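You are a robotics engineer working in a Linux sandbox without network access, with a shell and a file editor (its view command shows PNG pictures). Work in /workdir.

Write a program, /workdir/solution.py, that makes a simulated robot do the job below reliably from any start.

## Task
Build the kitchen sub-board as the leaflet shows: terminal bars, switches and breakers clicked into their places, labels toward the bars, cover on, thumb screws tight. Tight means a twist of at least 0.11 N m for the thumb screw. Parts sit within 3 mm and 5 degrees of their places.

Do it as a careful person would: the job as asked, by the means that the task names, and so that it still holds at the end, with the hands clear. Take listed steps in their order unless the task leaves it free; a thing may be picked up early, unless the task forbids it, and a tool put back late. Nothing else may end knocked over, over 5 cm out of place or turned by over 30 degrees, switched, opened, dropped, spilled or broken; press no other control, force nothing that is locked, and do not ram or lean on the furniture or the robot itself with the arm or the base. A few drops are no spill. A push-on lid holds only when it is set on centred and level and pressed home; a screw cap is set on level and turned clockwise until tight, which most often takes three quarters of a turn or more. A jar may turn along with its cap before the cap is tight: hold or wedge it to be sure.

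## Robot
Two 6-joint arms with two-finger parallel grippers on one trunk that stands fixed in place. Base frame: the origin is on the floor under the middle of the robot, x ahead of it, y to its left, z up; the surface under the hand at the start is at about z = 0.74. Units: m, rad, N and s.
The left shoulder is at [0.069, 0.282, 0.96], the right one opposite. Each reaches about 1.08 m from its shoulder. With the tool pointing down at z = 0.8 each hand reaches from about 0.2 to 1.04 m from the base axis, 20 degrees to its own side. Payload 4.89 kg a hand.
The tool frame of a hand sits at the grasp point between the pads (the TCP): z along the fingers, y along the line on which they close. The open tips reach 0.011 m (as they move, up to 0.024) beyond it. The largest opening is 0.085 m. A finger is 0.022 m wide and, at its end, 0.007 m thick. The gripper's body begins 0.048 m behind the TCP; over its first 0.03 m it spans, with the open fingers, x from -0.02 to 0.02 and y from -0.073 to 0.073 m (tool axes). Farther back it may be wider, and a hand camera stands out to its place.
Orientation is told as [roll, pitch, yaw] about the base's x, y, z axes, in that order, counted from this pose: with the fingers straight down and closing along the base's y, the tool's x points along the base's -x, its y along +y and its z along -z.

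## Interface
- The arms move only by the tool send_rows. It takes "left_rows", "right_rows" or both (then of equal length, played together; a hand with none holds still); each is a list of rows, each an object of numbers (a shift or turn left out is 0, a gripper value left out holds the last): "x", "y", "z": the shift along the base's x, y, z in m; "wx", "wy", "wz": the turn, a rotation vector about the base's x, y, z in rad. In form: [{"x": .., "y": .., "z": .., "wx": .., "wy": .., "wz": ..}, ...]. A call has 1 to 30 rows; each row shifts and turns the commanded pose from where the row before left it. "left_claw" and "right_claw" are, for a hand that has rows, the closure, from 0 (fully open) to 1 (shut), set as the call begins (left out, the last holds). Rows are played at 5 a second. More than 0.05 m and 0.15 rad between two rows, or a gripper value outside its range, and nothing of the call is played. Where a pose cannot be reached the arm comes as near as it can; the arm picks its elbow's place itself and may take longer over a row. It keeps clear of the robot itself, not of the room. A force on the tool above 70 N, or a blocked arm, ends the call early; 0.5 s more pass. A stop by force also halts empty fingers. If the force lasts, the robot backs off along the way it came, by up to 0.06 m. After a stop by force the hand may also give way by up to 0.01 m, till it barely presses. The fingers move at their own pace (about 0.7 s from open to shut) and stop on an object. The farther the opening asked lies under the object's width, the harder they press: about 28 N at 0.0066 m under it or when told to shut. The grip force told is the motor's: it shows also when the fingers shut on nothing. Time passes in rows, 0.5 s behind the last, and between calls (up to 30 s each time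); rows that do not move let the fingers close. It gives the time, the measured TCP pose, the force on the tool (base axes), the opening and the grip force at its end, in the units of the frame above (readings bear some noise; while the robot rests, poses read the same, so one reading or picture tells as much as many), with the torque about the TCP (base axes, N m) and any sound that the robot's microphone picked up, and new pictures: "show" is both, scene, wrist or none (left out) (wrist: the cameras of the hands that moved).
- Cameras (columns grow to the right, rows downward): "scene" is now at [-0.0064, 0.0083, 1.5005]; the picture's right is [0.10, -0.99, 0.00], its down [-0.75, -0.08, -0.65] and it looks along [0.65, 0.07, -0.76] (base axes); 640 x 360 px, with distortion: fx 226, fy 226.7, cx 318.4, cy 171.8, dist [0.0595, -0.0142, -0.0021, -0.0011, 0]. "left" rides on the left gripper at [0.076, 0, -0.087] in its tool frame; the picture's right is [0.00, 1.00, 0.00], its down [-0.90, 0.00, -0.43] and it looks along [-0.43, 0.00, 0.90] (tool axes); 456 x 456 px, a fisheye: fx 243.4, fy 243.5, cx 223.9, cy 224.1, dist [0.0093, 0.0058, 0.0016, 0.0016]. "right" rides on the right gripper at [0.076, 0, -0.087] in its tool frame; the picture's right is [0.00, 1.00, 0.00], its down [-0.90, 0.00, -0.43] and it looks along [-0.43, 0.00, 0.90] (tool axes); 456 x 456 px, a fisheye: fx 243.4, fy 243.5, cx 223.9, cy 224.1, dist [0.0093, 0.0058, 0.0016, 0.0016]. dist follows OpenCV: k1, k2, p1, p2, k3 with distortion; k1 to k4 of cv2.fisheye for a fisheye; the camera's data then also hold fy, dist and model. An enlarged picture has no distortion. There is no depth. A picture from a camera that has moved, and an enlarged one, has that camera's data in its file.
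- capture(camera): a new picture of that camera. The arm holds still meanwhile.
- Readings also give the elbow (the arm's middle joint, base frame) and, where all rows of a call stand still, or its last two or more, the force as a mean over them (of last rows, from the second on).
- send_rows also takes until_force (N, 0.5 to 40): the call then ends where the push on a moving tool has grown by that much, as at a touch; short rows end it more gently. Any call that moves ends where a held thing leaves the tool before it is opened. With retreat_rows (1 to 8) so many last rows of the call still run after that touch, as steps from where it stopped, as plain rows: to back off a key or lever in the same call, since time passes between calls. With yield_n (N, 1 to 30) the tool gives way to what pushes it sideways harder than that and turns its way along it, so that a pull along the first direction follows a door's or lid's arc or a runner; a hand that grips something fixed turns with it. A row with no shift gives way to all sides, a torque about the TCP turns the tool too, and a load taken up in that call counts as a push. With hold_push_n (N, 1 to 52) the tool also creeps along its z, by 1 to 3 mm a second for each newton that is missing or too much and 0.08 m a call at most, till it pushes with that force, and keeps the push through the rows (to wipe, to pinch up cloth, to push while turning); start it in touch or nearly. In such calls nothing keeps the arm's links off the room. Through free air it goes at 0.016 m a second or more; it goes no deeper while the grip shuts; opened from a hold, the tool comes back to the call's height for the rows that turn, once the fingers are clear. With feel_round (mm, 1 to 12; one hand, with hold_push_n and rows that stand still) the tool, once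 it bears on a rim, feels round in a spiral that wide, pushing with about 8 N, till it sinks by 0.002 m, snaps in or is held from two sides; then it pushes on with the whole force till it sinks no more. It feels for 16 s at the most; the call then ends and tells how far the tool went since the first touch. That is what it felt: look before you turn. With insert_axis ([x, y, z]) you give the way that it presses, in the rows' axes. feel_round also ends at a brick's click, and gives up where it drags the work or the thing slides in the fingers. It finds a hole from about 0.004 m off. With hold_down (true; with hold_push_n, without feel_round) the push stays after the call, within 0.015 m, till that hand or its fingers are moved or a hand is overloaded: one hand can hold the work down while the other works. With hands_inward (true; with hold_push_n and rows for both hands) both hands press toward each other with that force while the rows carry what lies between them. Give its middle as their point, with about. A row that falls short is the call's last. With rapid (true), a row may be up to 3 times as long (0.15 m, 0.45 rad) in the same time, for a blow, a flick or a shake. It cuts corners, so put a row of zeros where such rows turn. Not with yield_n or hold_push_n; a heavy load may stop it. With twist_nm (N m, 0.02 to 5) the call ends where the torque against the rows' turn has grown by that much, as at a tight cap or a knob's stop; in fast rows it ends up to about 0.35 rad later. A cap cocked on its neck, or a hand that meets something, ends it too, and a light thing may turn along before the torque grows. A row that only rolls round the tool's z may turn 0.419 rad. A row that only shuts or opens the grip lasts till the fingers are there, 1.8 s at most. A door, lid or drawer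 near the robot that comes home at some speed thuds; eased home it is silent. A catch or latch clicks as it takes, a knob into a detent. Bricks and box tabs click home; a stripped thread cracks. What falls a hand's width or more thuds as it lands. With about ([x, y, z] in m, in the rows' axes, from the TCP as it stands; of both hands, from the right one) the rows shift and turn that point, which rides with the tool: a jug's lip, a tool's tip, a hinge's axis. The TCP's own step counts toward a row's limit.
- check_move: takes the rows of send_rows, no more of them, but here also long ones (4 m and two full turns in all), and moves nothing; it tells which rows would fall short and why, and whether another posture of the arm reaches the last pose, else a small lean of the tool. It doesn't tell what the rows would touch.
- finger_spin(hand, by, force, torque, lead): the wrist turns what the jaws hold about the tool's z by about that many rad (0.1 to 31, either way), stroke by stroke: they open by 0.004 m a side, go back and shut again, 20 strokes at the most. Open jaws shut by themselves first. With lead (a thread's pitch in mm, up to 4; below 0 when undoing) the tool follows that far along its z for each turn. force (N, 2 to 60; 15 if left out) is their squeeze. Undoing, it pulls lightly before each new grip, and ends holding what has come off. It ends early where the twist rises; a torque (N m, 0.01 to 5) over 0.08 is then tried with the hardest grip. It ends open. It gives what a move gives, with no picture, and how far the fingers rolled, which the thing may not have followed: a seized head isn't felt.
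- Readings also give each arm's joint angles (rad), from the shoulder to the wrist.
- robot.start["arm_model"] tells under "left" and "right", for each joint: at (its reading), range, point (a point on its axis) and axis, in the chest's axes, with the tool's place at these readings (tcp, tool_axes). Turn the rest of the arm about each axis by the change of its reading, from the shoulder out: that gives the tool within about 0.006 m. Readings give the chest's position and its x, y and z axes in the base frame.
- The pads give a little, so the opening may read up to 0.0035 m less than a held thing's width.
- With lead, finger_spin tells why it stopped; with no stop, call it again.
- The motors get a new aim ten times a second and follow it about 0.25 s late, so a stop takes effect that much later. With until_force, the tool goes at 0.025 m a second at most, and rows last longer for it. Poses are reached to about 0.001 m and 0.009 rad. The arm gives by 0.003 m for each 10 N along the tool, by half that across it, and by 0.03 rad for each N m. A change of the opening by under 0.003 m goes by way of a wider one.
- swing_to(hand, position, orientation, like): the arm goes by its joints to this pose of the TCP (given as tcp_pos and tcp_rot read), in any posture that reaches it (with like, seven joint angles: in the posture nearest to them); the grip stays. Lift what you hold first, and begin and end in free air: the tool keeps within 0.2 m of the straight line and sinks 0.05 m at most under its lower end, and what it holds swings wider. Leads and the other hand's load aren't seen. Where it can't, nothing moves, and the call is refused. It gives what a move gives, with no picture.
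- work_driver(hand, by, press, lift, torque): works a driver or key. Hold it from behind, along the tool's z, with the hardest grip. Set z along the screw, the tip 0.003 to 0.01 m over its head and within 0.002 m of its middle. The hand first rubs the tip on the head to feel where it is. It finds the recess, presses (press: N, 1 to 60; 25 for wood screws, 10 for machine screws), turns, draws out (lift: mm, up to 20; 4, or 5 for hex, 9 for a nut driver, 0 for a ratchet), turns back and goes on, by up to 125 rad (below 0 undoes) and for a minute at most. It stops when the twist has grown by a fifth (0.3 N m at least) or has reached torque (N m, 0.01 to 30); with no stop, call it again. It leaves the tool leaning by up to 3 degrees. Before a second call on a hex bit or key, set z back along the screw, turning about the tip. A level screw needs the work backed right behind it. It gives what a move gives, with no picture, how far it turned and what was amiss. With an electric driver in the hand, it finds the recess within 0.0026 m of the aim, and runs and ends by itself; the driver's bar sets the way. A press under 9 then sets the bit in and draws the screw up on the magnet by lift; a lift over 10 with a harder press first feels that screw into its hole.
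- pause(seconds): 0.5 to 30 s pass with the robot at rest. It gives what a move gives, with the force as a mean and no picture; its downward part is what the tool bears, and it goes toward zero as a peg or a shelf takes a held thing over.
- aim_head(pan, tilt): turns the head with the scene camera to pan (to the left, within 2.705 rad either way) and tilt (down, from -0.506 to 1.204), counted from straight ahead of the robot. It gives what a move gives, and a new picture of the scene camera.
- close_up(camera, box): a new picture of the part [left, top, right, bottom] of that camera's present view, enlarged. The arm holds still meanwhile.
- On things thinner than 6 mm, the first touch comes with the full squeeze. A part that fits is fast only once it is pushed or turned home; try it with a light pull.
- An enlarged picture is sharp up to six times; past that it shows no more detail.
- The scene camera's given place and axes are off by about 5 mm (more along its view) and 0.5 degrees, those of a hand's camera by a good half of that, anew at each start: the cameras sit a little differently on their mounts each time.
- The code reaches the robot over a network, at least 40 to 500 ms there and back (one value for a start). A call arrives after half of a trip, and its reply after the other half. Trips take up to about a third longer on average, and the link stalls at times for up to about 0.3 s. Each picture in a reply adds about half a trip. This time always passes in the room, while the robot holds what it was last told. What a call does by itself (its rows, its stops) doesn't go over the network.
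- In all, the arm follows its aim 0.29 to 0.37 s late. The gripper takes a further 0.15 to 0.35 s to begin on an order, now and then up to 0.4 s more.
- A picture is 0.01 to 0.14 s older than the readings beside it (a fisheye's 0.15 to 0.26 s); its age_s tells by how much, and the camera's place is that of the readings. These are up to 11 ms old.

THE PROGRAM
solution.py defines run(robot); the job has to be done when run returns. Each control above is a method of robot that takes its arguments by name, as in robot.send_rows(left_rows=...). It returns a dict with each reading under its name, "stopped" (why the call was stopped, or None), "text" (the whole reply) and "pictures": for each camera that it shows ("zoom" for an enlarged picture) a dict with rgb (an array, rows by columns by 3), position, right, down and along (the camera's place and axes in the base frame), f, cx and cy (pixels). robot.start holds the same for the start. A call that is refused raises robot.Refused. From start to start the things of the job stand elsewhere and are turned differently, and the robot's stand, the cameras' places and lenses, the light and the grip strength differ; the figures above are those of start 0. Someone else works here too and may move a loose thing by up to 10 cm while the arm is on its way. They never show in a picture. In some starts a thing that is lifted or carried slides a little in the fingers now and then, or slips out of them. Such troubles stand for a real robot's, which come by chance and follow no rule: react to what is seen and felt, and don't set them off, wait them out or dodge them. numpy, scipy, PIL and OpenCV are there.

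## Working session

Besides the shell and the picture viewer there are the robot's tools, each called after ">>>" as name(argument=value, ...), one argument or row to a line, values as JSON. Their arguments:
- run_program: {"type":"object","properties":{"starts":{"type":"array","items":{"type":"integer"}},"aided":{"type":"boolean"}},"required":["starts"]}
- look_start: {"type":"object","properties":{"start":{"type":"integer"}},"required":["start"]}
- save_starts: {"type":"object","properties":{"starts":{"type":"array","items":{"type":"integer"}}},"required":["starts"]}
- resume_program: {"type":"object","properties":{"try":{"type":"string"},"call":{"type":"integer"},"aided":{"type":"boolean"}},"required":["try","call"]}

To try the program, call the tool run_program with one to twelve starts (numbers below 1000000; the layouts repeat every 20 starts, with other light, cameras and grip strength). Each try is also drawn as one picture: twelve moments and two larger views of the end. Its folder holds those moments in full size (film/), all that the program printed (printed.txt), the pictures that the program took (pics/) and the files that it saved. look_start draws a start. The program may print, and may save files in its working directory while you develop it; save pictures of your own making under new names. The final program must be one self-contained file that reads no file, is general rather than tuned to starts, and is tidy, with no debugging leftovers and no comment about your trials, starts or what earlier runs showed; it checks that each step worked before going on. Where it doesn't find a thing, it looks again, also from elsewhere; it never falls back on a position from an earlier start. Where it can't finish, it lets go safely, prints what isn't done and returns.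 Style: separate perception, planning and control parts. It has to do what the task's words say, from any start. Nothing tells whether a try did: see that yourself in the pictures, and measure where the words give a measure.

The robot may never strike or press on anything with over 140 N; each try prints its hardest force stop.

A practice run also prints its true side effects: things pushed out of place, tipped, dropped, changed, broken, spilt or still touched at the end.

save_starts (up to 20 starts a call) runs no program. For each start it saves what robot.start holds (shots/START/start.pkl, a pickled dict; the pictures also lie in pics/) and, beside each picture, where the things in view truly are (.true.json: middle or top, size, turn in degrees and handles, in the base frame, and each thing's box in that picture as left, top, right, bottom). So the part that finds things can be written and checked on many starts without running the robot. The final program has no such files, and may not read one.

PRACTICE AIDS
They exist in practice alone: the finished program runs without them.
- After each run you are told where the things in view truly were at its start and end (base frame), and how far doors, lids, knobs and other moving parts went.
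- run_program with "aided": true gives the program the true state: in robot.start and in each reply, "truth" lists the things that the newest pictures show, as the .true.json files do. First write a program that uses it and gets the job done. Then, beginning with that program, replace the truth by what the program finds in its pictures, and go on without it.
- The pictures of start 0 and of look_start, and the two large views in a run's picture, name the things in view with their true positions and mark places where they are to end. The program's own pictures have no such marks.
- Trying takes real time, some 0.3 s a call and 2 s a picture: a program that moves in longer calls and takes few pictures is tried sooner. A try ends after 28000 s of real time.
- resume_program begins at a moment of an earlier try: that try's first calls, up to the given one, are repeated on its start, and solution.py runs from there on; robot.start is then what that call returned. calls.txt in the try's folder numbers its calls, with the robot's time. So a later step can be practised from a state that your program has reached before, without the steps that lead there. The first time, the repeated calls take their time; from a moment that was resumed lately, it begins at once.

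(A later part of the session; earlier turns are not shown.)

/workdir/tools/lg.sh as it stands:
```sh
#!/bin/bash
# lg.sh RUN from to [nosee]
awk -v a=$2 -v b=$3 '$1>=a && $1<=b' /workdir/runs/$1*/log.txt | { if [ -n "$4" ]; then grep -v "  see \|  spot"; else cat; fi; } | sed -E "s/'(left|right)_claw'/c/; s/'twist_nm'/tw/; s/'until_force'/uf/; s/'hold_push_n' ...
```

>>> run_program(
  starts=[800,801,802,803,804,805,807,809,812,813,816,818],
  aided=true,
)

```text
start 800: the simulator could not run this start; take another

start 801: the simulator could not run this start; take another

start 802: the simulator could not run this start; take another

start 803: the program ran to its end; ended at 1357 s after 499 calls; force stops 0; side effects: none; picture: runs/031_start803/film.png
truly, at the start (base frame, m): sub-board back box middle [0.627, -0.033, 0.775], turned -110.0 degrees; sub-board cover middle [0.592, 0.28, 0.776], turned 104.0 degrees; red main switch middle [0.721, -0.443, 0.787], turned 157.0 degrees; grey trip switch middle [0.533, -0.464, 0.787], turned 75.0 degrees; purple hob breaker middle [0.585, -0.36, 0.787], turned -85.0 degrees; orange oven breaker middle [0.719, -0.286, 0.787], turned -85.0 degrees; teal socket breaker middle [0.591, -0.422, 0.787], turned -85.0 degrees; yellow light breaker middle [0.725, -0.348, 0.787], turned -85.0 degrees; blue terminal bar middle [0.812, 0.206, 0.761], turned 3.0 degrees; green terminal bar middle [0.844, 0.282, 0.758], turned -136.0 degrees; thumb screw middle [0.753, 0.441, 0.754], turned -177.0 degrees; thumb screw middle [0.872, 0.207, 0.754], turned 102.0 degrees; sub-board parts board middle [0.675, 0.275, 0.753], turned -90.0 degrees; sub-board parts board middle [0.655, -0.354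, 0.744], turned -85.0 degrees
truly, at the end (base frame, m): sub-board back box middle [0.628, -0.034, 0.775], turned -110.0 degrees; sub-board cover middle [0.629, -0.034, 0.802], turned -110.0 degrees; red main switch middle [0.633, 0.022, 0.802], turned -110.0 degrees; grey trip switch middle [0.621, -0.011, 0.802], turned -110.0 degrees; purple hob breaker middle [0.612, -0.037, 0.802], turned -110.0 degrees; orange oven breaker middle [0.606, -0.054, 0.802], turned -110.0 degrees; teal socket breaker middle [0.6, -0.071, 0.802], turned -110.0 degrees; yellow light breaker middle [0.594, -0.087, 0.802], turned -110.0 degrees; blue terminal bar middle [0.694, -0.013, 0.777], turned -110.0 degrees; green terminal bar middle [0.665, -0.092, 0.777], turned 70.0 degrees; thumb screw middle [0.582, -0.119, 0.814], turned 89.0 degrees; thumb screw middle [0.647, 0.062, 0.814], turned 24.0 degrees; blue hinge carton middle [0.58, -0.88, 0.749], turned 86.0 degrees
truly, parts that move: brown spares box tuck flap turns from 90 (shut) to 0 (open) degrees: -0 at the start, -0 to -0 on the way, -0 at the end; brown spares box left lid wing turns from 90 (shut) to 0 (open) degrees: 0 at the start, 0 to 0 on the way, 0 at the end; brown spares box lid turns from 90 (shut) to 0 (open) degrees: -0 at the start, -0 to -0 on the way, -0 at the end; brown spares box left back ear turns from 90 (shut) to 0 (open) degrees: 0 at the start, 0 to 0 on the way, 0 at the end
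The first thumb screw is tight at 0.19 N m.
The second thumb screw is tight at 0.18 N m.
The sub-board is built.

start 804: the simulator could not run this start; take another

start 805: the simulator could not run this start; take another

start 807: the simulator could not run this start; take another

start 809: the simulator could not run this start; take another

start 812: the simulator could not run this start; take another

start 813: the program ran to its end; ended at 1204 s after 526 calls; force stops 0; side effects: none; picture: runs/031_start813/film.png
truly, at the start (base frame, m): sub-board back box middle [0.553, 0.068, 0.775], turned 179.0 degrees; sub-board cover middle [0.496, 0.415, 0.775], turned -62.0 degrees; red main switch middle [0.589, -0.137, 0.787], turned 71.0 degrees; grey trip switch middle [0.801, -0.299, 0.778], turned 0.0 degrees; purple hob breaker middle [0.555, -0.235, 0.787], turned -90.0 degrees; orange oven breaker middle [0.695, -0.173, 0.787], turned -90.0 degrees; teal socket breaker middle [0.555, -0.297, 0.787], turned -90.0 degrees; yellow light breaker middle [0.695, -0.235, 0.787], turned -90.0 degrees; blue terminal bar middle [0.425, 0.226, 0.752], turned -13.0 degrees; green terminal bar middle [0.715, 0.28, 0.761], turned 77.0 degrees; thumb screw middle [0.674, 0.441, 0.763], turned -64.0 degrees; thumb screw middle [0.524, 0.233, 0.754], turned 176.0 degrees; sub-board parts board middle [0.625, -0.235, 0.744], turned -90.0 degrees; sub-board parts board middle [0.625, 0.375, 0.753], turned -90.0 degrees
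truly, at the end (base frame, m): sub-board back box middle [0.553, 0.068, 0.775], turned 179.0 degrees; sub-board cover middle [0.554, 0.067, 0.802], turned 179.0 degrees; red main switch middle [0.607, 0.081, 0.802], turned 179.0 degrees; grey trip switch middle [0.571, 0.082, 0.802], turned 179.0 degrees; purple hob breaker middle [0.544, 0.082, 0.802], turned 179.0 degrees; orange oven breaker middle [0.526, 0.083, 0.802], turned 179.0 degrees; teal socket breaker middle [0.508, 0.083, 0.802], turned 179.0 degrees; yellow light breaker middle [0.49, 0.083, 0.802], turned 179.0 degrees; blue terminal bar middle [0.593, 0.012, 0.777], turned -2.0 degrees; green terminal bar middle [0.51, 0.014, 0.777], turned -2.0 degrees; thumb screw middle [0.457, 0.084, 0.814], turned -120.0 degrees; thumb screw middle [0.649, 0.08, 0.814], turned 132.0 degrees; blue hinge carton middle [0.53, -0.78, 0.749], turned 86.0 degrees; brown spares box left inner wall middle [0.651, -0.805, 0.741], turned to 0.0 degrees (shut 90.0, open 0.0)
truly, parts that move: brown spares box tuck flap turns from 90 (shut) to 0 (open) degrees: -0 at the start, -0 to -0 on the way, -0 at the end; brown spares box lid turns from 90 (shut) to 0 (open) degrees: -0 at the start, -0 to -0 on the way, -0 at the end; brown spares box left lid wing turns from 90 (shut) to 0 (open) degrees: 0 at the start, 0 to 0 on the way, 0 at the end; brown spares box left inner wall turns from 90 (shut) to 0 (open) degrees: 0 at the start, 0 to 0 on the way, 0 at the end
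The first thumb screw is tight at 0.18 N m.
The second thumb screw is tight at 0.19 N m.
The sub-board is built.

start 816: the program ran to its end; ended at 1120 s after 498 calls; force stops 0; side effects: none; picture: runs/031_start816/film.png
truly, at the start (base frame, m): sub-board back box middle [0.577, 0.061, 0.775], turned -88.0 degrees; sub-board cover middle [0.452, 0.427, 0.775], turned -67.0 degrees; red main switch middle [0.547, -0.374, 0.784], turned 38.0 degrees; grey trip switch middle [0.442, -0.311, 0.784], turned 123.0 degrees; purple hob breaker middle [0.547, -0.229, 0.787], turned -92.0 degrees; orange oven breaker middle [0.689, -0.172, 0.787], turned -92.0 degrees; teal socket breaker middle [0.545, -0.291, 0.787], turned -92.0 degrees; yellow light breaker middle [0.687, -0.234, 0.787], turned -92.0 degrees; blue terminal bar middle [0.73, 0.47, 0.761], turned 92.0 degrees; green terminal bar middle [0.61, 0.521, 0.761], turned -139.0 degrees; thumb screw middle [0.705, 0.156, 0.754], turned -24.0 degrees; thumb screw middle [0.523, 0.251, 0.754], turned -160.0 degrees; sub-board parts board middle [0.617, -0.232, 0.744], turned -92.0 degrees; sub-board parts board middle [0.605, 0.402, 0.753], turned -82.0 degrees; sub-board leaflet middle [0.921, 0.085, 0.873], turned -91.0 degrees
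truly, at the end (base frame, m): sub-board back box middle [0.576, 0.06, 0.775], turned -88.0 degrees; sub-board cover middle [0.577, 0.059, 0.802], turned -88.0 degrees; red main switch middle [0.56, 0.113, 0.802], turned -88.0 degrees; grey trip switch middle [0.562, 0.077, 0.802], turned -88.0 degrees; purple hob breaker middle [0.563, 0.05, 0.802], turned -88.0 degrees; orange oven breaker middle [0.563, 0.032, 0.802], turned -88.0 degrees; teal socket breaker middle [0.564, 0.014, 0.802], turned -88.0 degrees; yellow light breaker middle [0.565, -0.003, 0.802], turned -88.0 degrees; blue terminal bar middle [0.63, 0.104, 0.777], turned -88.0 degrees; green terminal bar middle [0.633, 0.02, 0.777], turned 92.0 degrees; thumb screw middle [0.559, 0.155, 0.814], turned -101.0 degrees; thumb screw middle [0.566, -0.037, 0.814], turned 119.0 degrees; blue hinge carton middle [0.53, -0.78, 0.749], turned 86.0 degrees; brown spares box left inner wall middle [0.651, -0.805, 0.741], turned to 0.0 degrees (shut 90.0, open 0.0)
truly, parts that move: brown spares box left inner wall turns from 90 (shut) to 0 (open) degrees: 0 at the start, 0 to 0 on the way, 0 at the end; brown spares box tuck flap turns from 90 (shut) to 0 (open) degrees: -0 at the start, -0 to -0 on the way, -0 at the end; brown spares box lid turns from 90 (shut) to 0 (open) degrees: -0 at the start, -0 to -0 on the way, -0 at the end; brown spares box left lid wing turns from 90 (shut) to 0 (open) degrees: 0 at the start, 0 to 0 on the way, 0 at the end; brown spares box left back ear turns from 90 (shut) to 0 (open) degrees: 0 at the start, 0 to 0 on the way, 0 at the end
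The first thumb screw is tight at 0.22 N m.
The second thumb screw is tight at 0.23 N m.
The sub-board is built.

start 818: the simulator could not run this start; take another
```

```bash
cd /workdir; ls -d runs/031*; ls -la runs/031_start800 runs/031_start803 2>&1 | head -30; free -m; env -u OMP_NUM_THREADS nproc; df -h /workdir /tmp | cat; ps aux --sort=-%mem | head -8 | cut -c1-200; cat /sys/fs/cgroup/memory.max /sys/fs/cgroup/memory.events 2>/dev/null
```

```text
runs/031_start800
runs/031_start801
runs/031_start802
runs/031_start803
runs/031_start804
runs/031_start805
runs/031_start807
runs/031_start809
runs/031_start812
runs/031_start813
runs/031_start816
runs/031_start818
runs/031_start800:
total 220
drwxr-xr-x   4 agent agent   4096 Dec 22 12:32 .
drwxr-xr-x 119 agent agent   4096 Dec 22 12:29 ..
drwxr-xr-x   2 agent agent  32768 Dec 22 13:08 .link
-rw-r--r--   1 agent agent  38467 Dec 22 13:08 log.txt
drwxr-xr-x   2 agent agent  12288 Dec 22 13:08 pics
-rw-r--r--   1 agent agent    105 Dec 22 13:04 printed.txt
-rw-r--r--   1 agent agent 118020 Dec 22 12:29 solution.py

runs/031_start803:
total 32020
drwxr-xr-x   4 agent agent     4096 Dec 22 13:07 .
drwxr-xr-x 119 agent agent     4096 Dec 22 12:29 ..
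-rw-r--r--   1 agent agent    10839 Jan  1  1970 calls.txt
drwxr-xr-x   2 agent agent     4096 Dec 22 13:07 film
-rw-r--r--   1 agent agent  1530706 Jan  1  1970 film.png
-rw-r--r--   1 agent agent 31046288 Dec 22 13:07 log.pkl
-rw-r--r--   1 agent agent    44442 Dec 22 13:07 log.txt
drwxr-xr-x   2 agent agent    12288 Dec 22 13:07 pics
-rw-r--r--   1 agent agent      113 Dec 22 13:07 printed.txt
-rw-r--r--   1 agent agent   118020 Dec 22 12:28 solution.py
               total        used        free      shared  buff/cache   available
Mem:            3984         368        3283          13         569        3616
Swap:              0           0           0
2
Filesystem      Size  Used Avail Use% Mounted on
/dev/vda        252G  3.7G   78G   5% /
/dev/vda        252G  3.7G   78G   5% /
USER       PID %CPU %MEM    VSZ   RSS TTY      STAT START   TIME COMMAND
root         1  1.6  0.3  65480 12940 ?        S<Ll 12:21   0:47 /process_api --firecracker-init --addr 0.0.0.0:2024 --max-ws-buffer-size 32768 --block-local-connections --log-vsock-port 5002 --contro
agent     1457  0.0  0.1   5652  4696 ?        Ss   12:24   0:00 bash /dev/fd/3
agent     2054  0.0  0.1   7112  4236 ?        R    13:08   0:00 ps aux --sort=-%mem
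agent     2056  0.0  0.0   7696  3428 ?        S    13:08   0:00 cut -c1-200
agent     2055  0.0  0.0   7696  3340 ?        S    13:08   0:00 head -8
agent     2043  0.0  0.0   5652  2872 ?        S    13:08   0:00 bash /dev/fd/3
```

```bash
cd /workdir; grep -h "depth\|wring\|cpu \|!!" runs/031_start*/log.txt
```

```text
177   517 !! set_down it slipped in the fingers
321   850 !! insert it slipped in the fingers
 89   292 !! fit it is not in its seat
122   372 !! fit it is stuck where it lies
155   448 !! fit it is stuck where it lies
214   570 !! fit it is not in its seat
254   659 !! fit it is stuck where it lies
291   749 !! grasp the fingers did not shut on it as planned
298   802 !! insert it slipped in the fingers
414  1123   wring 0.187
423  1141   depth 4.6
489  1332   wring 0.180
498  1351   depth 6.0
499  1357 cpu 257 wall 2328
247   643 !! insert it slipped in the fingers
502  1103 !! fit it is not in its seat
121   339 !! insert it slipped in the fingers
276   651 !! insert it slipped in the fingers
537  1174   wring 0.183
546  1191   depth 6.2
240   655 !! insert it slipped in the fingers
476  1228   wring 0.202
485  1246   depth 6.2
373   835 !! insert it does not go into its seat
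564  1322   wring 0.207
573  1338   depth 4.3
442  1026 !! insert it does not go into its seat
442  1009   wring 0.182
451  1022   depth 5.0
516  1184   wring 0.185
525  1198   depth 5.1
526  1204 cpu 279 wall 2353
413   915   wring 0.217
422   929   depth 5.6
488  1098   wring 0.227
497  1114   depth 5.6
498  1120 cpu 260 wall 2232
 93   281 !! insert it slipped in the fingers
326   811 !! insert it slipped in the fingers
535  1239   wring 0.192
544  1253   depth 4.6
```

```bash
cd /workdir; for d in runs/031_start*; do echo "$d $(stat -c %y $d/log.txt | cut -c12-19) $(tail -1 $d/log.txt | cut -c1-110)"; grep -h '!!' $d/log.txt | sed 's/^/      /'; done; dmesg 2>/dev/null | tail -5; ps aux | grep -c python
```

```text
runs/031_start800 13:08:14 480  1152   see back box v158 e0.91 c0.77 s0.3 [680.6 75.1 774.8] y96.4 t0.0 | true d[0.6 0.1 -0.2] y96 t0
      177   517 !! set_down it slipped in the fingers
      321   850 !! insert it slipped in the fingers
runs/031_start801 13:08:14 534  1209     l 3 {'left_claw': 1.0} [734.0 325.0 787.9] F [0 -0 -0] Tz 0.02 w18.7 g32  
       89   292 !! fit it is not in its seat
      122   372 !! fit it is stuck where it lies
      155   448 !! fit it is stuck where it lies
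      214   570 !! fit it is not in its seat
      254   659 !! fit it is stuck where it lies
      291   749 !! grasp the fingers did not shut on it as planned
runs/031_start802 13:08:13 508  1279     l 6 {'left_claw': 0.73} [615.6 167.0 843.5] F [-0 -0 -0] Tz 0.03 w23.4 g0  
      298   802 !! insert it slipped in the fingers
runs/031_start803 13:07:22 499  1357 cpu 257 wall 2328
runs/031_start804 13:08:12 505  1112     l 2 {'left_claw': 0.0} [579.8 220.8 1087.8] F [0 0 1] Tz -0.03 w85.3 g0  
      247   643 !! insert it slipped in the fingers
      502  1103 !! fit it is not in its seat
runs/031_start805 13:08:13 581  1283     l 6 {'left_claw': 0.73} [479.1 93.0 842.1] F [-0 0 1] Tz 0.02 w23.0 g0  
      121   339 !! insert it slipped in the fingers
      276   651 !! insert it slipped in the fingers
runs/031_start807 13:08:14 531  1374     l 2 {'left_claw': 1.0} [570.2 60.1 842.8] F [-0 0 0] Tz -0.03 w18.6 g39  
      240   655 !! insert it slipped in the fingers
runs/031_start809 13:08:05 592  1385     l 2 {'left_claw': 1.0} [491.5 27.9 840.7] F [-2 4 1] Tz -0.02 w18.7 g36  
      373   835 !! insert it does not go into its seat
runs/031_start812 13:08:12 572  1284     l 6 {'left_claw': 0.73} [508.4 79.2 841.9] F [-0 -1 -1] Tz -0.04 w23.3 g0  
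      442  1026 !! insert it does not go into its seat
runs/031_start813 13:07:00 526  1204 cpu 279 wall 2353
runs/031_start816 13:06:20 498  1120 cpu 260 wall 2232
runs/031_start818 13:08:14 558  1287     r 10 {'twist_nm': 0.18, 'right_claw': 1.0} [557.4 -116.5 842.0] F [0 -0 1] Tz 0.00 w19.1 g30  
       93   281 !! insert it slipped in the fingers
      326   811 !! insert it slipped in the fingers
2
```

```bash
cd /workdir; tools/lg.sh 031_start801 61 160 | grep -v "spot" | cut -c1-140
```

```text
61 191 see green ter v******* e0.72 c0.63 s1.0 [681.3 548.1 753.8] y125.2 t0.3 | true d[0.3 0.1 1.8] y125 t0
67 230 see second th v******** e0.82 c0.62 s1.0 [874.0 421.2 753.5] y23.9 t0.0 | true d[0.0 0.2 -0.5] y-20 t0
67 230 block e0.57 c0.69 s1.0 [764.7 435.1 757.1] y-90.0 t0.2
67 230 == fitting the blue terminal bar
67 230 plan left seat w14/28 tcp [0 0 28] z [0.00 0.00 -1.00] lean 0.00/0.00 roll -0.8/0.8 2s
69 259 l 2 {c: 0.67} [931.2 501.2 874.0] F [0 -1 0] w27.5 g0 
70 259 see blue term v31 e0.96 c0.57 s1.0 [931.9 499.5 753.6] y148.7 t0.4 | true d[-0.1 0.5 1.6] y-31 t0
72 261 see blue term v32 e0.95 c0.61 s1.0 [931.6 499.5 753.8] y148.8 t0.3 | true d[-0.4 0.5 1.8] y-31 t0
73 263 l 2 {uf: 4} [932.0 500.5 795.5] F [0 -0 0] w27.5 g0 
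74 265 l 6 {uf: 4} [932.2 500.2 768.3] F [0 0 0] w27.5 g0 
75 267 l 3 {c: 1.0} [932.3 500.2 768.5] F [1 0 -0] w14.1 g32 
76 269 l 6 {uf: 8} [932.4 499.9 792.7] F [-0 0 -1] w14.1 g32 
78 275 see blue term v33 e0.92 c0.65 s1.0 [546.8 95.6 875.7] y-153.4 t0.0 | true d[-1.2 -0.4 1.7] y27 t0
78 275 held True [-0.3 0.4 1.3] [-1 -3 0]
79 275 see back box v34 e0.81 c0.72 s0.7 [608.3 65.7 776.1] y26.4 t0.0 | true d[-0.7 0.7 1.1] y26 t0
81 282 l 18 {uf: 4} [546.7 94.9 805.4] F [-0 0 0] w14.1 g32 
82 282 see blue term v35 e0.93 c0.61 s1.0 [546.7 95.3 789.0] y-153.4 t0.0 | true d[-0.3 0.3 1.0] y27 t0
82 282 held True [0.1 -0.0 0.4] [1 9 -1]
83 282 see back box v36 e0.81 c0.64 s0.4 [608.1 65.5 775.8] y26.5 t0.0 | true d[-0.9 0.5 0.8] y26 t0
84 284 l 1 {uf: 4} [547.1 96.1 805.7] F [0 1 0] w14.1 g32 
85 287 l 14 {uf: 12} [546.0 95.3 794.6] F [-1 -0 1] w14.1 g32 10: STOP snap
85 287 pressed 1.1 [-0.2 -0.2 1.1]
85 287 push True [0.0 -0.3 1.1 -1.4 3.2 2.1]
86 288 l 2 {c: 0.78} [545.9 95.3 794.6] F [-0 1 1] w18.6 g0 
88 292 l 2 {c: 0.29} [546.4 95.0 826.4] F [0 -0 -0] w59.6 g0 
89 292 see back box v37 e0.79 c0.70 s0.5 [607.9 66.3 775.7] y26.4 t0.0 | true d[-0.1 0.3 0.7] y26 t0
89 292 see blue term v37 e0.86 c0.54 s1.0 [543.0 95.1 782.1] y-153.3 t3.3 | true d[-3.0 -0.9 5.1] y26 t0
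89 292 !! fit it is not in its seat
89 292 RECOVER 
92 300 l 2 {c: 0.0} [579.9 220.5 1089.4] F [0 0 -1] w85.1 g0 
108 331 see cover v**** e0.91 c0.81 s1.0 [546.2 359.7 778.3] y97.2 t5.6 | true d[-0.8 -0.3 2.3] y97 t5
108 331 see back box v**** e0.50 c0.72 s0.9 [607.7 65.3 774.2] y26.4 t0.1 | true d[-0.3 -0.7 -0.8] y26 t0
108 331 see blue term v**** e0.61 c0.47 s1.0 [545.7 97.6 774.8] y-153.2 t7.2 | true d[-0.3 1.6 -2.2] y26 t0
108 331 see green ter v**** e0.59 c0.65 s1.0 [681.2 548.0 753.5] y125.2 t0.1 | true d[0.2 -0.0 1.5] y125 t0
108 331 see main swit v**** e0.87 c0.63 s1.0 [685.4 -410.4 777.4] y122.2 t0.1 | true d[-0.6 -0.4 -0.6] y122 t0
108 331 see trip swit v**** e0.81 c0.58 s1.0 [769.4 -419.9 756.7] y-92.3 t89.7 | true d[-0.6 -0.9 -1.3] y-101 t90
108 331 see hob break v**** e0.87 c0.74 s1.0 [604.4 -235.9 785.9] y-90.2 t0.2 | true d[-0.6 -0.9 -1.1] y-90 t0
108 331 see oven brea v***** e0.78 c0.61 s1.0 [744.5 -173.7 785.8] y-89.8 t0.4 | true d[-0.5 -0.7 -1.2] y-90 t0
108 331 see socket br v**** e0.88 c0.76 s1.0 [604.3 -297.9 785.9] y-89.9 t0.3 | true d[-0.7 -0.9 -1.1] y-90 t0
108 331 see light bre v***** e0.83 c0.67 s1.0 [744.4 -236.0 786.1] y-90.1 t0.3 | true d[-0.6 -1.0 -0.9] y-90 t0
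108 331 see first thu v***** e0.80 c0.64 s1.0 [734.9 324.3 762.6] y21.8 t0.1 | true d[-0.1 0.3 -0.4] y46 t0
108 331 see second th v***** e0.83 c0.44 s1.0 [874.1 421.3 753.5] y23.9 t0.0 | true d[0.1 0.3 -0.5] y-20 t0
108 331 recovered; loose ['blue ', 'green', 'main ', 'trip ', 'hob b', 'oven ', 'socke', 'light', 'cover', 'first', 'secon']
108 331 == fitting the blue terminal bar
108 331 plan left seat w14/28 tcp [0 0 38] z [0.00 0.00 -1.00] lean 0.13/0.00 roll 0.9/0.8 2s
111 355 l 2 {c: 0.67} [547.7 93.2 882.0] F [-0 -1 -0] w27.3 g0 
112 355 see blue term v46 e0.87 c0.53 s1.0 [542.5 93.9 785.3] y-152.8 t4.7 | true d[-3.5 -2.1 8.3] y26 t0
112 355 plan left seat w14/28 tcp [0 0 30] z [0.00 0.00 -1.00] lean 0.08/0.00 roll 0.8/0.8 2s
114 360 see blue term v47 e0.90 c0.46 s1.0 [542.6 94.8 785.7] y-153.3 t5.5 | true d[-3.4 -1.2 8.7] y26 t0
116 362 see blue term v48 e0.90 c0.58 s1.0 [542.3 94.6 784.2] y-153.5 t5.0 | true d[-3.7 -1.4 7.2] y26 t0
117 364 l 2 {uf: 4} [545.5 96.2 826.1] F [-1 0 -0] w27.3 g0 
118 366 l 6 {uf: 4} [543.6 95.7 801.5] F [0 0 0] w27.3 g0 
119 368 l 3 {c: 1.0} [543.8 95.5 801.6] F [1 -1 0] w13.8 g32 
120 369 l 6 {uf: 8} [542.9 96.0 801.8] F [-1 2 -0] w13.8 g32 3: STOPh 
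121 370 l 2 {c: 0.78} [543.6 95.7 801.5] F [1 -0 1] w18.8 g0 
122 372 !! fit it is stuck where it lies
122 372 RECOVER 
125 379 l 2 {c: 0.0} [580.0 220.8 1089.6] F [-1 0 0] w84.6 g0 
141 409 see cover v**** e0.90 c0.81 s1.0 [546.4 359.6 778.3] y97.2 t5.5 | true d[-0.6 -0.4 2.3] y97 t5
141 409 see back box v**** e0.52 c0.71 s0.9 [606.9 65.9 774.5] y26.3 t0.0 | true d[-0.1 -0.1 -0.5] y26 t0
141 409 see blue term v**** e0.59 c0.49 s1.0 [544.6 98.3 775.0] y-152.7 t5.7 | true d[-0.4 1.3 -2.0] y26 t0
141 409 see green ter v**** e0.58 c0.65 s1.0 [681.2 547.8 753.9] y125.5 t0.6 | true d[0.2 -0.2 1.9] y125 t0
141 409 see main swit v**** e0.86 c0.63 s1.0 [685.3 -410.3 777.5] y122.2 t0.3 | true d[-0.7 -0.3 -0.5] y122 t0
141 409 see trip swit v**** e0.78 c0.59 s1.0 [769.5 -419.7 756.8] y-50.8 t90.0 | true d[-0.5 -0.7 -1.2] y-101 t90
141 409 see hob break v**** e0.86 c0.72 s1.0 [604.8 -235.7 785.9] y-90.1 t0.1 | true d[-0.2 -0.7 -1.1] y-90 t0
141 409 see oven brea v***** e0.80 c0.61 s1.0 [744.7 -173.6 785.8] y-89.9 t0.5 | true d[-0.3 -0.6 -1.2] y-90 t0
141 409 see socket br v**** e0.86 c0.75 s1.0 [604.4 -297.7 785.8] y-90.0 t0.2 | true d[-0.6 -0.7 -1.2] y-90 t0
141 409 see light bre v***** e0.81 c0.67 s1.0 [744.7 -235.8 786.1] y-90.3 t0.5 | true d[-0.3 -0.8 -0.9] y-90 t0
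141 409 see first thu v***** e0.87 c0.62 s1.0 [735.1 324.0 762.7] y21.8 t0.1 | true d[0.1 0.0 -0.3] y46 t0
141 409 see second th v***** e0.80 c0.44 s1.0 [874.2 421.3 754.0] y23.9 t0.0 | true d[0.2 0.3 -0.0] y-20 t0
141 409 recovered; loose ['blue ', 'green', 'main ', 'trip ', 'hob b', 'oven ', 'socke', 'light', 'cover', 'first', 'secon']
141 409 == fitting the blue terminal bar
141 409 plan left seat w14/28 tcp [0 0 38] z [0.00 0.00 -1.00] lean 0.10/0.00 roll 0.9/0.8 3s
144 431 l 2 {c: 0.67} [545.4 93.5 878.3] F [0 -0 0] w28.1 g0 
145 431 see blue term v57 e0.87 c0.56 s1.0 [541.5 94.9 785.3] y-152.9 t4.5 | true d[-3.5 -2.1 8.3] y26 t0
145 431 plan left seat w14/28 tcp [0 0 30] z [0.00 0.00 -1.00] lean 0.08/0.00 roll 0.8/0.8 2s
147 436 see blue term v58 e0.88 c0.43 s1.0 [541.5 95.5 785.8] y-153.4 t5.1 | true d[-3.5 -1.5 8.8] y26 t0
149 439 see blue term v59 e0.88 c0.57 s1.0 [541.1 95.3 784.2] y-153.3 t4.8 | true d[-3.9 -1.7 7.2] y26 t0
150 440 l 2 {uf: 4} [544.4 96.8 825.1] F [-0 -1 -0] w27.7 g0 
151 442 l 6 {uf: 4} [542.4 94.8 800.3] F [-0 -0 1] w27.7 g0 
152 444 l 3 {c: 1.0} [541.8 95.6 800.2] F [-2 3 -0] w14.0 g32 
153 445 l 6 {uf: 8} [541.8 95.4 800.3] F [-0 1 -0] w14.0 g32 3: STOPh 
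154 446 l 2 {c: 0.78} [541.8 95.4 800.3] F [-0 1 -0] w18.7 g0 
155 448 !! fit it is stuck where it lies
155 448 RECOVER 
158 455 l 2 {c: 0.0} [580.4 220.3 1090.3] F [0 0 0] w84.8 g0 
```

```bash
cd /workdir && ls && wc -l src/*.py && cat src/g_job.py
```

```text
M5.pkl
dev
pics
runs
shots
solution.py
src
src_019
src_022
src_026
src_028
src_031
start0
tab.txt
tools
view
   233 src/a_geometry.py
   200 src/b_models.py
   380 src/c_perception.py
   339 src/d_scene.py
   405 src/e_planning.py
   184 src/f_control.py
   468 src/g_job.py
  2209 total
# ======================================================================================
# The job
# ======================================================================================

STATIONS = {"left": ((0.58, 0.22), (0.81, 0.22), (0.81, 0.56), (0.58, 0.56)),
            "right": ((0.58, -0.12), (0.81, -0.12), (0.81, -0.46), (0.58, -0.46))}
MORE_STATIONS = {"left": ((0.42, 0.3), (0.7, 0.05), (0.7, 0.4), (0.7, 0.72), (0.42, 0.6)),
                 "right": ((0.42, -0.1), (0.7, -0.29), (0.7, -0.62), (0.42, -0.45))}
STATION_HEIGHT = 0.35
SIDE_STEPS = ((-0.1, 0), (0.01, 0.12), (0.01, -0.12))
# For calibration: how the hand leans forward and outward, its roll, and where the box is in the camera's frame.
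SQUINTS = ((0, 0, 0, (0, -0.04, 0.22)), (0, 0, 1.7, (0.12, -0.08, 0.26)), (0, 0.4, 0.8, (0, -0.05, 0.36)),
           (0.4, 0, 0, (0, -0.13, 0.25)), (0, 0, -1.7, (-0.12, -0.08, 0.26)), (0, -0.4, -0.8, (0, -0.03, 0.24)),
           (0, 0, 2.6, (0, -0.04, 0.3)), (-0.3, 0, 0, (0, -0.04, 0.3)))
# Where one push after another aims, in mm from the seat along the box's x and y.
AIMS = ((0, 0), (0.7, 0), (-0.7, 0), (0, 0.7), (0, -0.7), (0, 0), (1.5, 0), (-1.5, 0), (1, 0.8), (-1, -0.8),
        (1, -0.8), (-1, 0.8), (0, 0), (2, 0.5), (-2, -0.5), (0, 1.4), (0, -1.4), (2, -0.5), (-2, 0.5), (0, 0))
TRIES = 4
MOST_STROKES, MOST_WRINGS = 60, 6
GIVE = 0.1 * MM     # how far the turning hand follows each newton of sideways pull, to get over the screw's axis


def around(thing, pose, border):
    """The corners of a box around the thing at this pose, with a border at its sides."""
    corners = apply(pose, thing.shape.corners)
    low, high = corners.min(0) - (border, border, 0), corners.max(0) + (border, border, 0)
    return np.array(list(itertools.product(*zip(low, high))))


class Job:
    def __init__(self, robot):
        self.scene = Scene()
        self.head = Head(robot)
        self.hands = {name: Hand(robot, name) for name in STATIONS}
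        self.has_stock = False
        self.setbacks = Counter()           # for each step
        self.tight = []                     # the thumb screws that have taken the twist
        self.shunned = defaultdict(list)    # for each part, the tool poses at which grasps have failed
        self.taken_from = None              # where the part in the hand lay

    # ---- getting about

    def travel(self, hand, goal):
        hand.follow(route(hand.rig, hand.aim, goal, self.scene, self.scene.obstacles(hand.load)))

    def hover(self, hand, pose):
        """Brings the hand to travelling height over the pose, or as near to that as is free."""
        self.travel(hand, perch(hand.rig, pose, self.scene, self.scene.obstacles(hand.load)))

    def station(self, x, y, height=STATION_HEIGHT):
        return shift(x, y, self.scene.table_z + height) @ DOWN

    def park(self, hand):
        goal = self.station(0.42, 0.64 * hand.arm.side)
        if apart(hand.pose, goal)[0] > 0.02:
            self.travel(hand, goal)

    def use(self, name):
        """That hand, once the other is out of its way."""
        for other in self.hands.values():
            if other.name != name:
                self.park(other)
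        return self.hands[name]

    def hand_for(self, place):
        """The hand that is to look at a place: the one on that side or, near the middle, the one that is nearer."""
        return self.use(min(self.hands.values(), key=lambda hand: 0.2 * np.linalg.norm(hand.pose[:3, 3] - place)
                            - hand.arm.side * (place[1] - 0.04)).name)

    # ---- looking

    def survey(self, stations):
        """Wide pictures from the stations."""
        views = []
        for name, places in stations.items():
            for x, y in places:
                hand = self.use(name)
                self.hover(hand, self.station(x, y))
                hand.spread(WIDEST)
                views.append(hand.look())
        return views

    def inspect(self, points):
        """Enlarged pictures of the points, from several sides."""
        middle, views = points.mean(0), []
        hand = self.hand_for(middle)
        for dx, dy in SIDE_STEPS:
            self.hover(hand, self.station(max(middle[0] + dx, 0.36), middle[1] + dy, 0.26))
            hand.spread(WIDEST)
            views.append(hand.look(points))
        return views

    def locate(self, thing, views, thorough=False):
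        """Notes the thing's pose, or None. A part that is not plain from the views is inspected."""
        scene = self.scene
        if not isinstance(thing, Part):
            scene.search(thing, views)
            return
        for fit in scene.candidates(thing, views, thorough):
            thing.pose = fit.pose
            if fit.weight > SURE_FIT:
                return
            close = self.inspect(around(thing, thing.pose, 0.03))
            fit = scene.best_fit_at(thing, scene.sights(close, thing), thing.middle[:2], thorough)
            if fit.weight > GOOD_FIT:
                thing.pose = fit.pose
                scene.track(thing, close + views, GOOD_FIT)
                return
        thing.pose = None

    def find(self, thing):
        """Looks for a thing that is not where it was: around its last place, then all over the table."""
        thing.lose()
        views = []
        if thing.last_place is not None:
            guess = resting(thing.shape, Z, 0, np.r_[thing.last_place[:2], self.scene.table_z])
            views = self.inspect(around(thing, guess, 0.11))
        for stations, thorough in (({}, False), ({}, True), (STATIONS, False), (MORE_STATIONS, False), ({}, True)):
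            views += self.survey(stations)
            if views:
                self.locate(thing, views, thorough)
            if thing.pose is not None:
                return
        raise Setback(f"the {thing.name} is not to be found")

    def calibrate(self, name):
        """Finds how a hand's camera sits, from pictures of the box taken at several angles and distances."""
        scene, box, views = self.scene, self.scene.box, []
        if box.pose is None:
            self.find(box)
        hand = self.use(name)
        for forward, outward, roll, seen_at in SQUINTS:
            side = hand.arm.side
            pose = hand.arm.pose_at(box.middle, unit(np.array([forward, outward * side, -1])), roll)
            pose = shift(*(box.middle - apply(pose @ hand.mount, seen_at))) @ pose
            if len(views) < 6 and hand.rig.slack([pose], scene.obstacles(), 0.03) > 0.015:
                self.travel(hand, pose)
                views.append(hand.look(apply(box.pose, box.shape.corners)))
        if not scene.calibrate(hand.camera, views):
            raise Setback("the pictures of the box do not agree")

    def take_stock(self):
        """Surveys the table, calibrates both hand cameras and finds everything."""
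        scene = self.scene = Scene()
        views = self.survey(STATIONS)
        for hand in self.hands.values():
            self.park(hand)
        head_views = [self.head.look(pan, 0.62) for pan in (0.2, -0.3)]
        for camera in (self.head.camera, *(hand.camera for hand in self.hands.values())):
            camera.balance([view for view in views + head_views if view.camera is camera], scene.table_z)
        scene.measure_table(views)
        scene.search(scene.box, views, rough=True)
        for stand in scene.stands:
            scene.search_stand(stand, views + head_views)
        for name in self.hands:
            self.calibrate(name)
        scene.sharpen_stands(views)
        for thing in sorted(scene.parts, key=lambda part: part.colour in ("slate", "dark")) + scene.boards:
            self.locate(thing, views)
        scene.search_block(views)
        self.has_stock = True

    def check_part(self, hand, part, border):
        """Brings a loose part's pose up to date. Tells whether it is still where it was."""
        before = part.pose
        if not self.scene.track(part, [hand.look(around(part, before, border))], keep_height=part.is_round):
            self.find(part)
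        distance, angle = apart(before, part.pose)
        return distance < 4 * MM and angle * part.shape.radius < 4 * MM

    def check_hold(self, hand):
        """Measures how the part sits in the fingers. Tells whether it could be made out."""
        part = hand.load
        found = self.scene.track_held(part, hand.look(around(part, part.pose, 6 * MM)), hand.pose)
        hand.hold = inv(hand.pose) @ part.pose
        return found

    def check_box(self, hand, part, border):
        """Measures where the box is, by the surroundings of the part's seat. Tells whether it is still where it was."""
        scene, before = self.scene, self.scene.box.pose
        if not any(scene.track(scene.box, [hand.look(around(part, before @ part.seat, b))]) for b in (border, 0.15)):
            raise Setback("the box is not where it was")
        return apart(before, scene.box.pose)[0] < 4 * MM

    def check_fitted(self):
        """Inspects the fitted parts that can still be got at. Those out of their seats count as loose again."""
        scene, box = self.scene, self.scene.box
        covered = any(part.mouth for part in scene.fitted)
        parts = [part for part in scene.fitted if (part.is_round or not covered) and part not in self.tight]
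        views = self.inspect(around(box, box.pose, 0)) if parts else []
        scene.track(box, views)
        for part in parts:
            scene.review(part, views)

    # ---- handling

    def grasp(self, part):
        """Takes hold of the part where it is. Returns the hand and the plan. Grasps that fail are shunned."""
        shunned = self.shunned[part]
        if part.pose is None:
            self.find(part)
        if part.is_round and not self.scene.track_screw(part, self.inspect(around(part, part.pose, 0.02))):
            self.find(part)
        for _ in range(4):
            plan = Planner(self.scene, part, [hand.arm for hand in self.hands.values()]).first_transfer(shunned)
            shunned.append(part.pose @ plan.tool)
            hand = self.use(plan.arm.name)
            ready = plan.tool @ shift(z=-standoff(part, plan.tool, plan.opening))
            self.hover(hand, part.pose @ ready)
            hand.spread(plan.opening)
            if self.check_part(hand, part, 0.035):
                self.travel(hand, part.pose @ ready)
                if self.check_part(hand, part, 0.012):
                    break
            shunned.pop()
        else:
            raise Setback("it is never where it was seen last")
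        grip = part.pose @ plan.tool
        hand.feel(part.pose @ ready @ shift(z=6 * MM), 4)
        if hand.feel(grip, 4) and apart(hand.pose, grip)[0] > 3 * MM:
            hand.follow([part.pose @ ready])
            raise Setback("a finger met something on the way down")
        self.taken_from, part.clicked = part.pose, False
        hand.take(part, plan.width)
        hand.hold = squared(hand.hold, inv(plan.tool))
        shunned.pop()
        return hand, plan

    def lift(self, hand):
        if hand.feel(shift(z=0.025) @ hand.aim, 8):
            self.let_go(hand)
            raise Setback("it is stuck where it lies")

    def let_go(self, hand):
        """Opens the fingers a little and draws the hand back from the part."""
        part, opening = hand.load, hand.width + 2 * RELEASE_GAP
        back = standoff(part, inv(hand.hold), opening)
        hand.spread(opening)
        hand.follow([hand.aim @ shift(z=-back)])

    def set_down(self, hand, targets=()):
        """Sets what the hand holds down at one of the targets, or else at any free place."""
        scene, part = self.scene, hand.load
        self.hover(hand, hand.aim)
        self.check_hold(hand)
        tool, obstacles = inv(hand.hold), scene.obstacles(part)
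        others = [turned_around(part, *rest) for rest in itertools.product(part.rests, free_places(scene, part))]
        for group, rise in itertools.product((targets, *others, [self.taken_from]), (0, 4 * MM)):
            upright = [shift(z=rise) @ target for target in group if lean(target @ tool) < MOST_LEAN + 0.2]
            choice = best_put(hand.arm, upright, tool, hand.width, obstacles)
            if choice:
                goal = choice[1] @ tool
                self.travel(hand, shift(z=0.015) @ goal)
                hand.feel(shift(z=-5 * MM) @ goal, 3, 3 * MM)
                self.let_go(hand)
                if part.is_round:
                    part.lose()     # it settles and may roll
                return
        raise Setback("there is no place to set it down")

    def seated_tool(self, hand, seat):
        """Where the tool is once its load sits at this seat, if the hand has room there."""
        goal = self.scene.box.pose @ seat @ inv(hand.hold)
        if Rig(hand.arm, hand.width).slack([goal], self.scene.obstacles(hand.load)) < -3 * MM:
            raise Setback("held as it is, the hand has no room at the seat")
        return goal

    def check_load(self, hand, border):
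        """Measures the hold and the box. Tells whether both are about as they were."""
        before = hand.hold
        if not self.check_hold(hand):
            raise Setback("it does not sit in the fingers as it should")
        return self.check_box(hand, hand.load, border) and apart(before, hand.hold)[0] < 4 * MM

    def insert(self, hand, seat):
        """Brings the hand's load over its seat and pushes it home."""
        part, box = hand.load, self.scene.box
        for _ in range(3):
            self.hover(hand, self.seated_tool(hand, seat))
            if self.check_load(hand, 0.07):
                break
        start = shift(*box.pose[:3, :3] @ part.lead_in) @ self.seated_tool(hand, seat)
        self.travel(hand, shift(z=max(0.0, hand.aim[2, 3] - start[2, 3])) @ start)
        for attempt in range(len(AIMS)):
            met = hand.feel(start, 4)
            if met:
                hand.follow([shift(z=6 * MM) @ hand.aim])
            steady = self.check_load(hand, 0.04)
            goal = self.seated_tool(hand, seat)
            if steady and not met and self.push_home(hand, goal, attempt):
                return
            start = shift(*box.pose[:3, :3] @ part.lead_in) @ goal
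            start[2, 3] = start[2, 3] if met else goal[2, 3] + part.lead_in[2]
        raise Setback("it does not go into its seat")

    def push_home(self, hand, goal, attempt):
        """One push from over the seat. Tells whether the part went home; if not, it is lifted again.
        Later attempts aim a little to one side or another."""
        part = hand.load
        goal = shift(*self.scene.box.pose[:3, :2] @ AIMS[attempt] * MM) @ goal
        hand.feel(shift(z=min(part.lead_in[2], hand.aim[2, 3] - goal[2, 3])) @ goal, 4, 2 * MM)
        if (self.ease_in if part.mouth else self.click_in)(hand, goal[2, 3]):
            return True
        hand.feel(shift(z=goal[2, 3] + part.lead_in[2] - hand.aim[2, 3]) @ hand.aim, 7, 2 * MM)
        return False

    @staticmethod
    def click_in(hand, z):
        """Pushes the hand down to the height z. Tells whether its load has clicked in or bears a light pull."""
        part = hand.load
        for force in (part.push, 1.3 * part.push):
            hand.press(z, force)
            if part.clicked:
                return hand.pose[2, 3] - z < 2.5 * MM
        if hand.pose[2, 3] - z < 1.2 * MM and hand.feel(shift(z=5 * MM) @ hand.aim, 3, 0.3 * MM):
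            hand.press(z, part.push)
            part.clicked = True
        return part.clicked

    @staticmethod
    def ease_in(hand, z):
        """Lowers the hand to the height z, jiggling the load once it is guided. Tells whether it got there."""
        hand.press(z, hand.load.push)
        for _ in range(3):
            if 2.5 * MM < hand.pose[2, 3] - z < hand.load.mouth:
                hand.jiggle()
        if hand.load.is_round and hand.pose[2, 3] - z < 3.5 * MM:     # its thread takes only at the hole's bottom
            hand.press(z, 2 * hand.load.push)
        return hand.pose[2, 3] - z <= 2.5 * MM

    def fit(self, part):
        """Takes the part to its seat, if need be by way of other places, and checks it there."""
        scene = self.scene
        if not (scene.is_seated(part) and (part.mouth or part.clicked)):
            hand, plan = self.grasp(part)
            for _ in range(MOST_REGRASPS + 2):
                if not plan.to_seat:
                    self.lift(hand)
                    self.set_down(hand, [plan.target])
                    hand, plan = self.grasp(part)
            if not plan.to_seat:
                self.let_go(hand)
                raise Setback("setting it down does not bring it nearer to its seat")
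            if scene.is_seated(part, above=9 * MM):
                seat = scene.seat_of(part, part.pose)
                home = self.push_home(hand, self.seated_tool(hand, seat), 0)
            else:
                seat, home = scene.seat_of(part, plan.target), False
            if not home:
                self.lift(hand)
                self.insert(hand, seat)
            self.let_go(hand)
            hand.spread(max(hand.opening, 0.06))
            views = [hand.look(around(part, scene.box.pose @ part.seat, 0.04))]
            seen = scene.track(scene.box, views) and scene.track(part, views, keep_height=part.is_round)
            if not (seen and scene.is_seated(part)):
                raise Setback("it is not in its seat")
        scene.join(part)

    def tighten(self, screw):
        """Runs a thumb screw down, stroke by stroke, until it takes the twist that makes it tight."""
        scene, box = self.scene, self.scene.box
        arm, tool = plan_turning(scene, screw, [hand.arm for hand in self.hands.values()])
        hand = self.use(arm.name)
        for height in (0.09, 0.025):
            self.travel(hand, shift(z=height) @ box.pose @ tool)
            hand.spread(SCREW_HEAD + 2 * RELEASE_GAP)
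            self.check_box(hand, screw, 0.07)
        grip = levelled(box.pose, scene.table_z) @ tool
        hand.feel(shift(z=0.02) @ grip, 4)
        if hand.feel(grip, 4) and apart(hand.pose, grip)[0] > 3 * MM:
            raise Setback("a finger met something on the way down")
        try:
            twist = self.run_down(hand, grip)
        finally:
            hand.spread(SCREW_HEAD + 2 * RELEASE_GAP)
            hand.follow([shift(z=0.03) @ hand.aim])
        if twist < TIGHT:
            raise Setback("it does not get tight")
        views = self.inspect(around(screw, box.pose @ screw.seat, 0.02))
        if scene.depth_of(screw, views) < SCREW_TRAVEL - 2 * MM:
            raise Setback("it is hard to turn, but its head is not down")
        print(f"The {screw.name} is tight at {twist:.2f} N m.")
        self.tight.append(screw)

    @staticmethod
    def run_down(hand, grip):
        """Turns a screw until it bears a firm twist, or a tight one twice in a row. Returns the twist that it bore."""
        twists = [0.0]
        for _ in range(MOST_STROKES):
            resists = hand.stroke(grip, SCREW_HEAD)
            grip = shift(*hand.force[:2] * GIVE) @ grip
            if resists:
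                twists.append(hand.wring(grip, SCREW_HEAD))
                if twists[-1] > FIRM or min(twists[-2:]) >= TIGHT or len(twists) > MOST_WRINGS:
                    break
        return twists[-1]

    # ---- the whole

    def free_hands(self):
        for hand in self.hands.values():
            if hand.load and hand.feel(shift(z=0.02) @ hand.aim, 7, 2 * MM):
                self.let_go(hand)
            if hand.load:
                self.set_down(hand)
            self.hover(hand, hand.aim)

    def recover(self):
        """Frees both hands and brings the scene up to date."""
        scene = self.scene
        self.free_hands()
        views = self.survey(STATIONS)
        large = [part for part in scene.loose if not part.tumbles]     # these may lie on the box and hide it
        for thing in (*large, scene.box, *(part for part in scene.loose if part.tumbles)):
            if thing.pose is None and thing.last_place is None:
                continue
            if thing.pose is None or not scene.track(thing, views, GOOD_FIT if thing.is_round else FAIR_FIT):
                self.find(thing)
        self.check_fitted()

    def steps_left(self):
        """The steps that are not done, in their order: what each is called, how it is done, and to what.
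        The screws may be tightened in any order, so they take turns after setbacks."""
        fitting = [(f"fitting the {part.name}", self.fit, part) for part in self.scene.loose]
        tightening = [(f"tightening the {screw.name}", self.tighten, screw)
                      for screw in self.scene.parts if screw.is_round and screw not in self.tight]
        return fitting + sorted(tightening, key=lambda step: self.setbacks[step[0]])

    def build(self):
        """Does one step after the other. After a setback it sees how things stand and goes on from there."""
        upset = False
        while self.steps_left():
            what, step, part = self.steps_left()[0]
            try:
                if not self.has_stock:
                    self.take_stock()
                elif upset:
                    self.recover()
                else:
                    step(part)
                upset = False
            except Setback as setback:
                print(f"{what}: {setback}")
                self.setbacks[what] += 1
                upset = True
                if self.setbacks[what] >= TRIES:
                    raise

    def withdraw(self):
        """Sets down what is still held and takes the hands away."""
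        try:
            self.free_hands()
            for hand in self.hands.values():
                self.park(hand)
        except Setback as setback:
            print(f"taking the hands away: {setback}")


def run(robot):
    job = Job(robot)
    try:
        job.build()
    except Setback as reason:
        print(f"Given up: {reason}")
    job.withdraw()
    undone = [what for what, *_ in job.steps_left()]
    print("Not done: " + "; ".join(undone) if undone else "The sub-board is built.")
```

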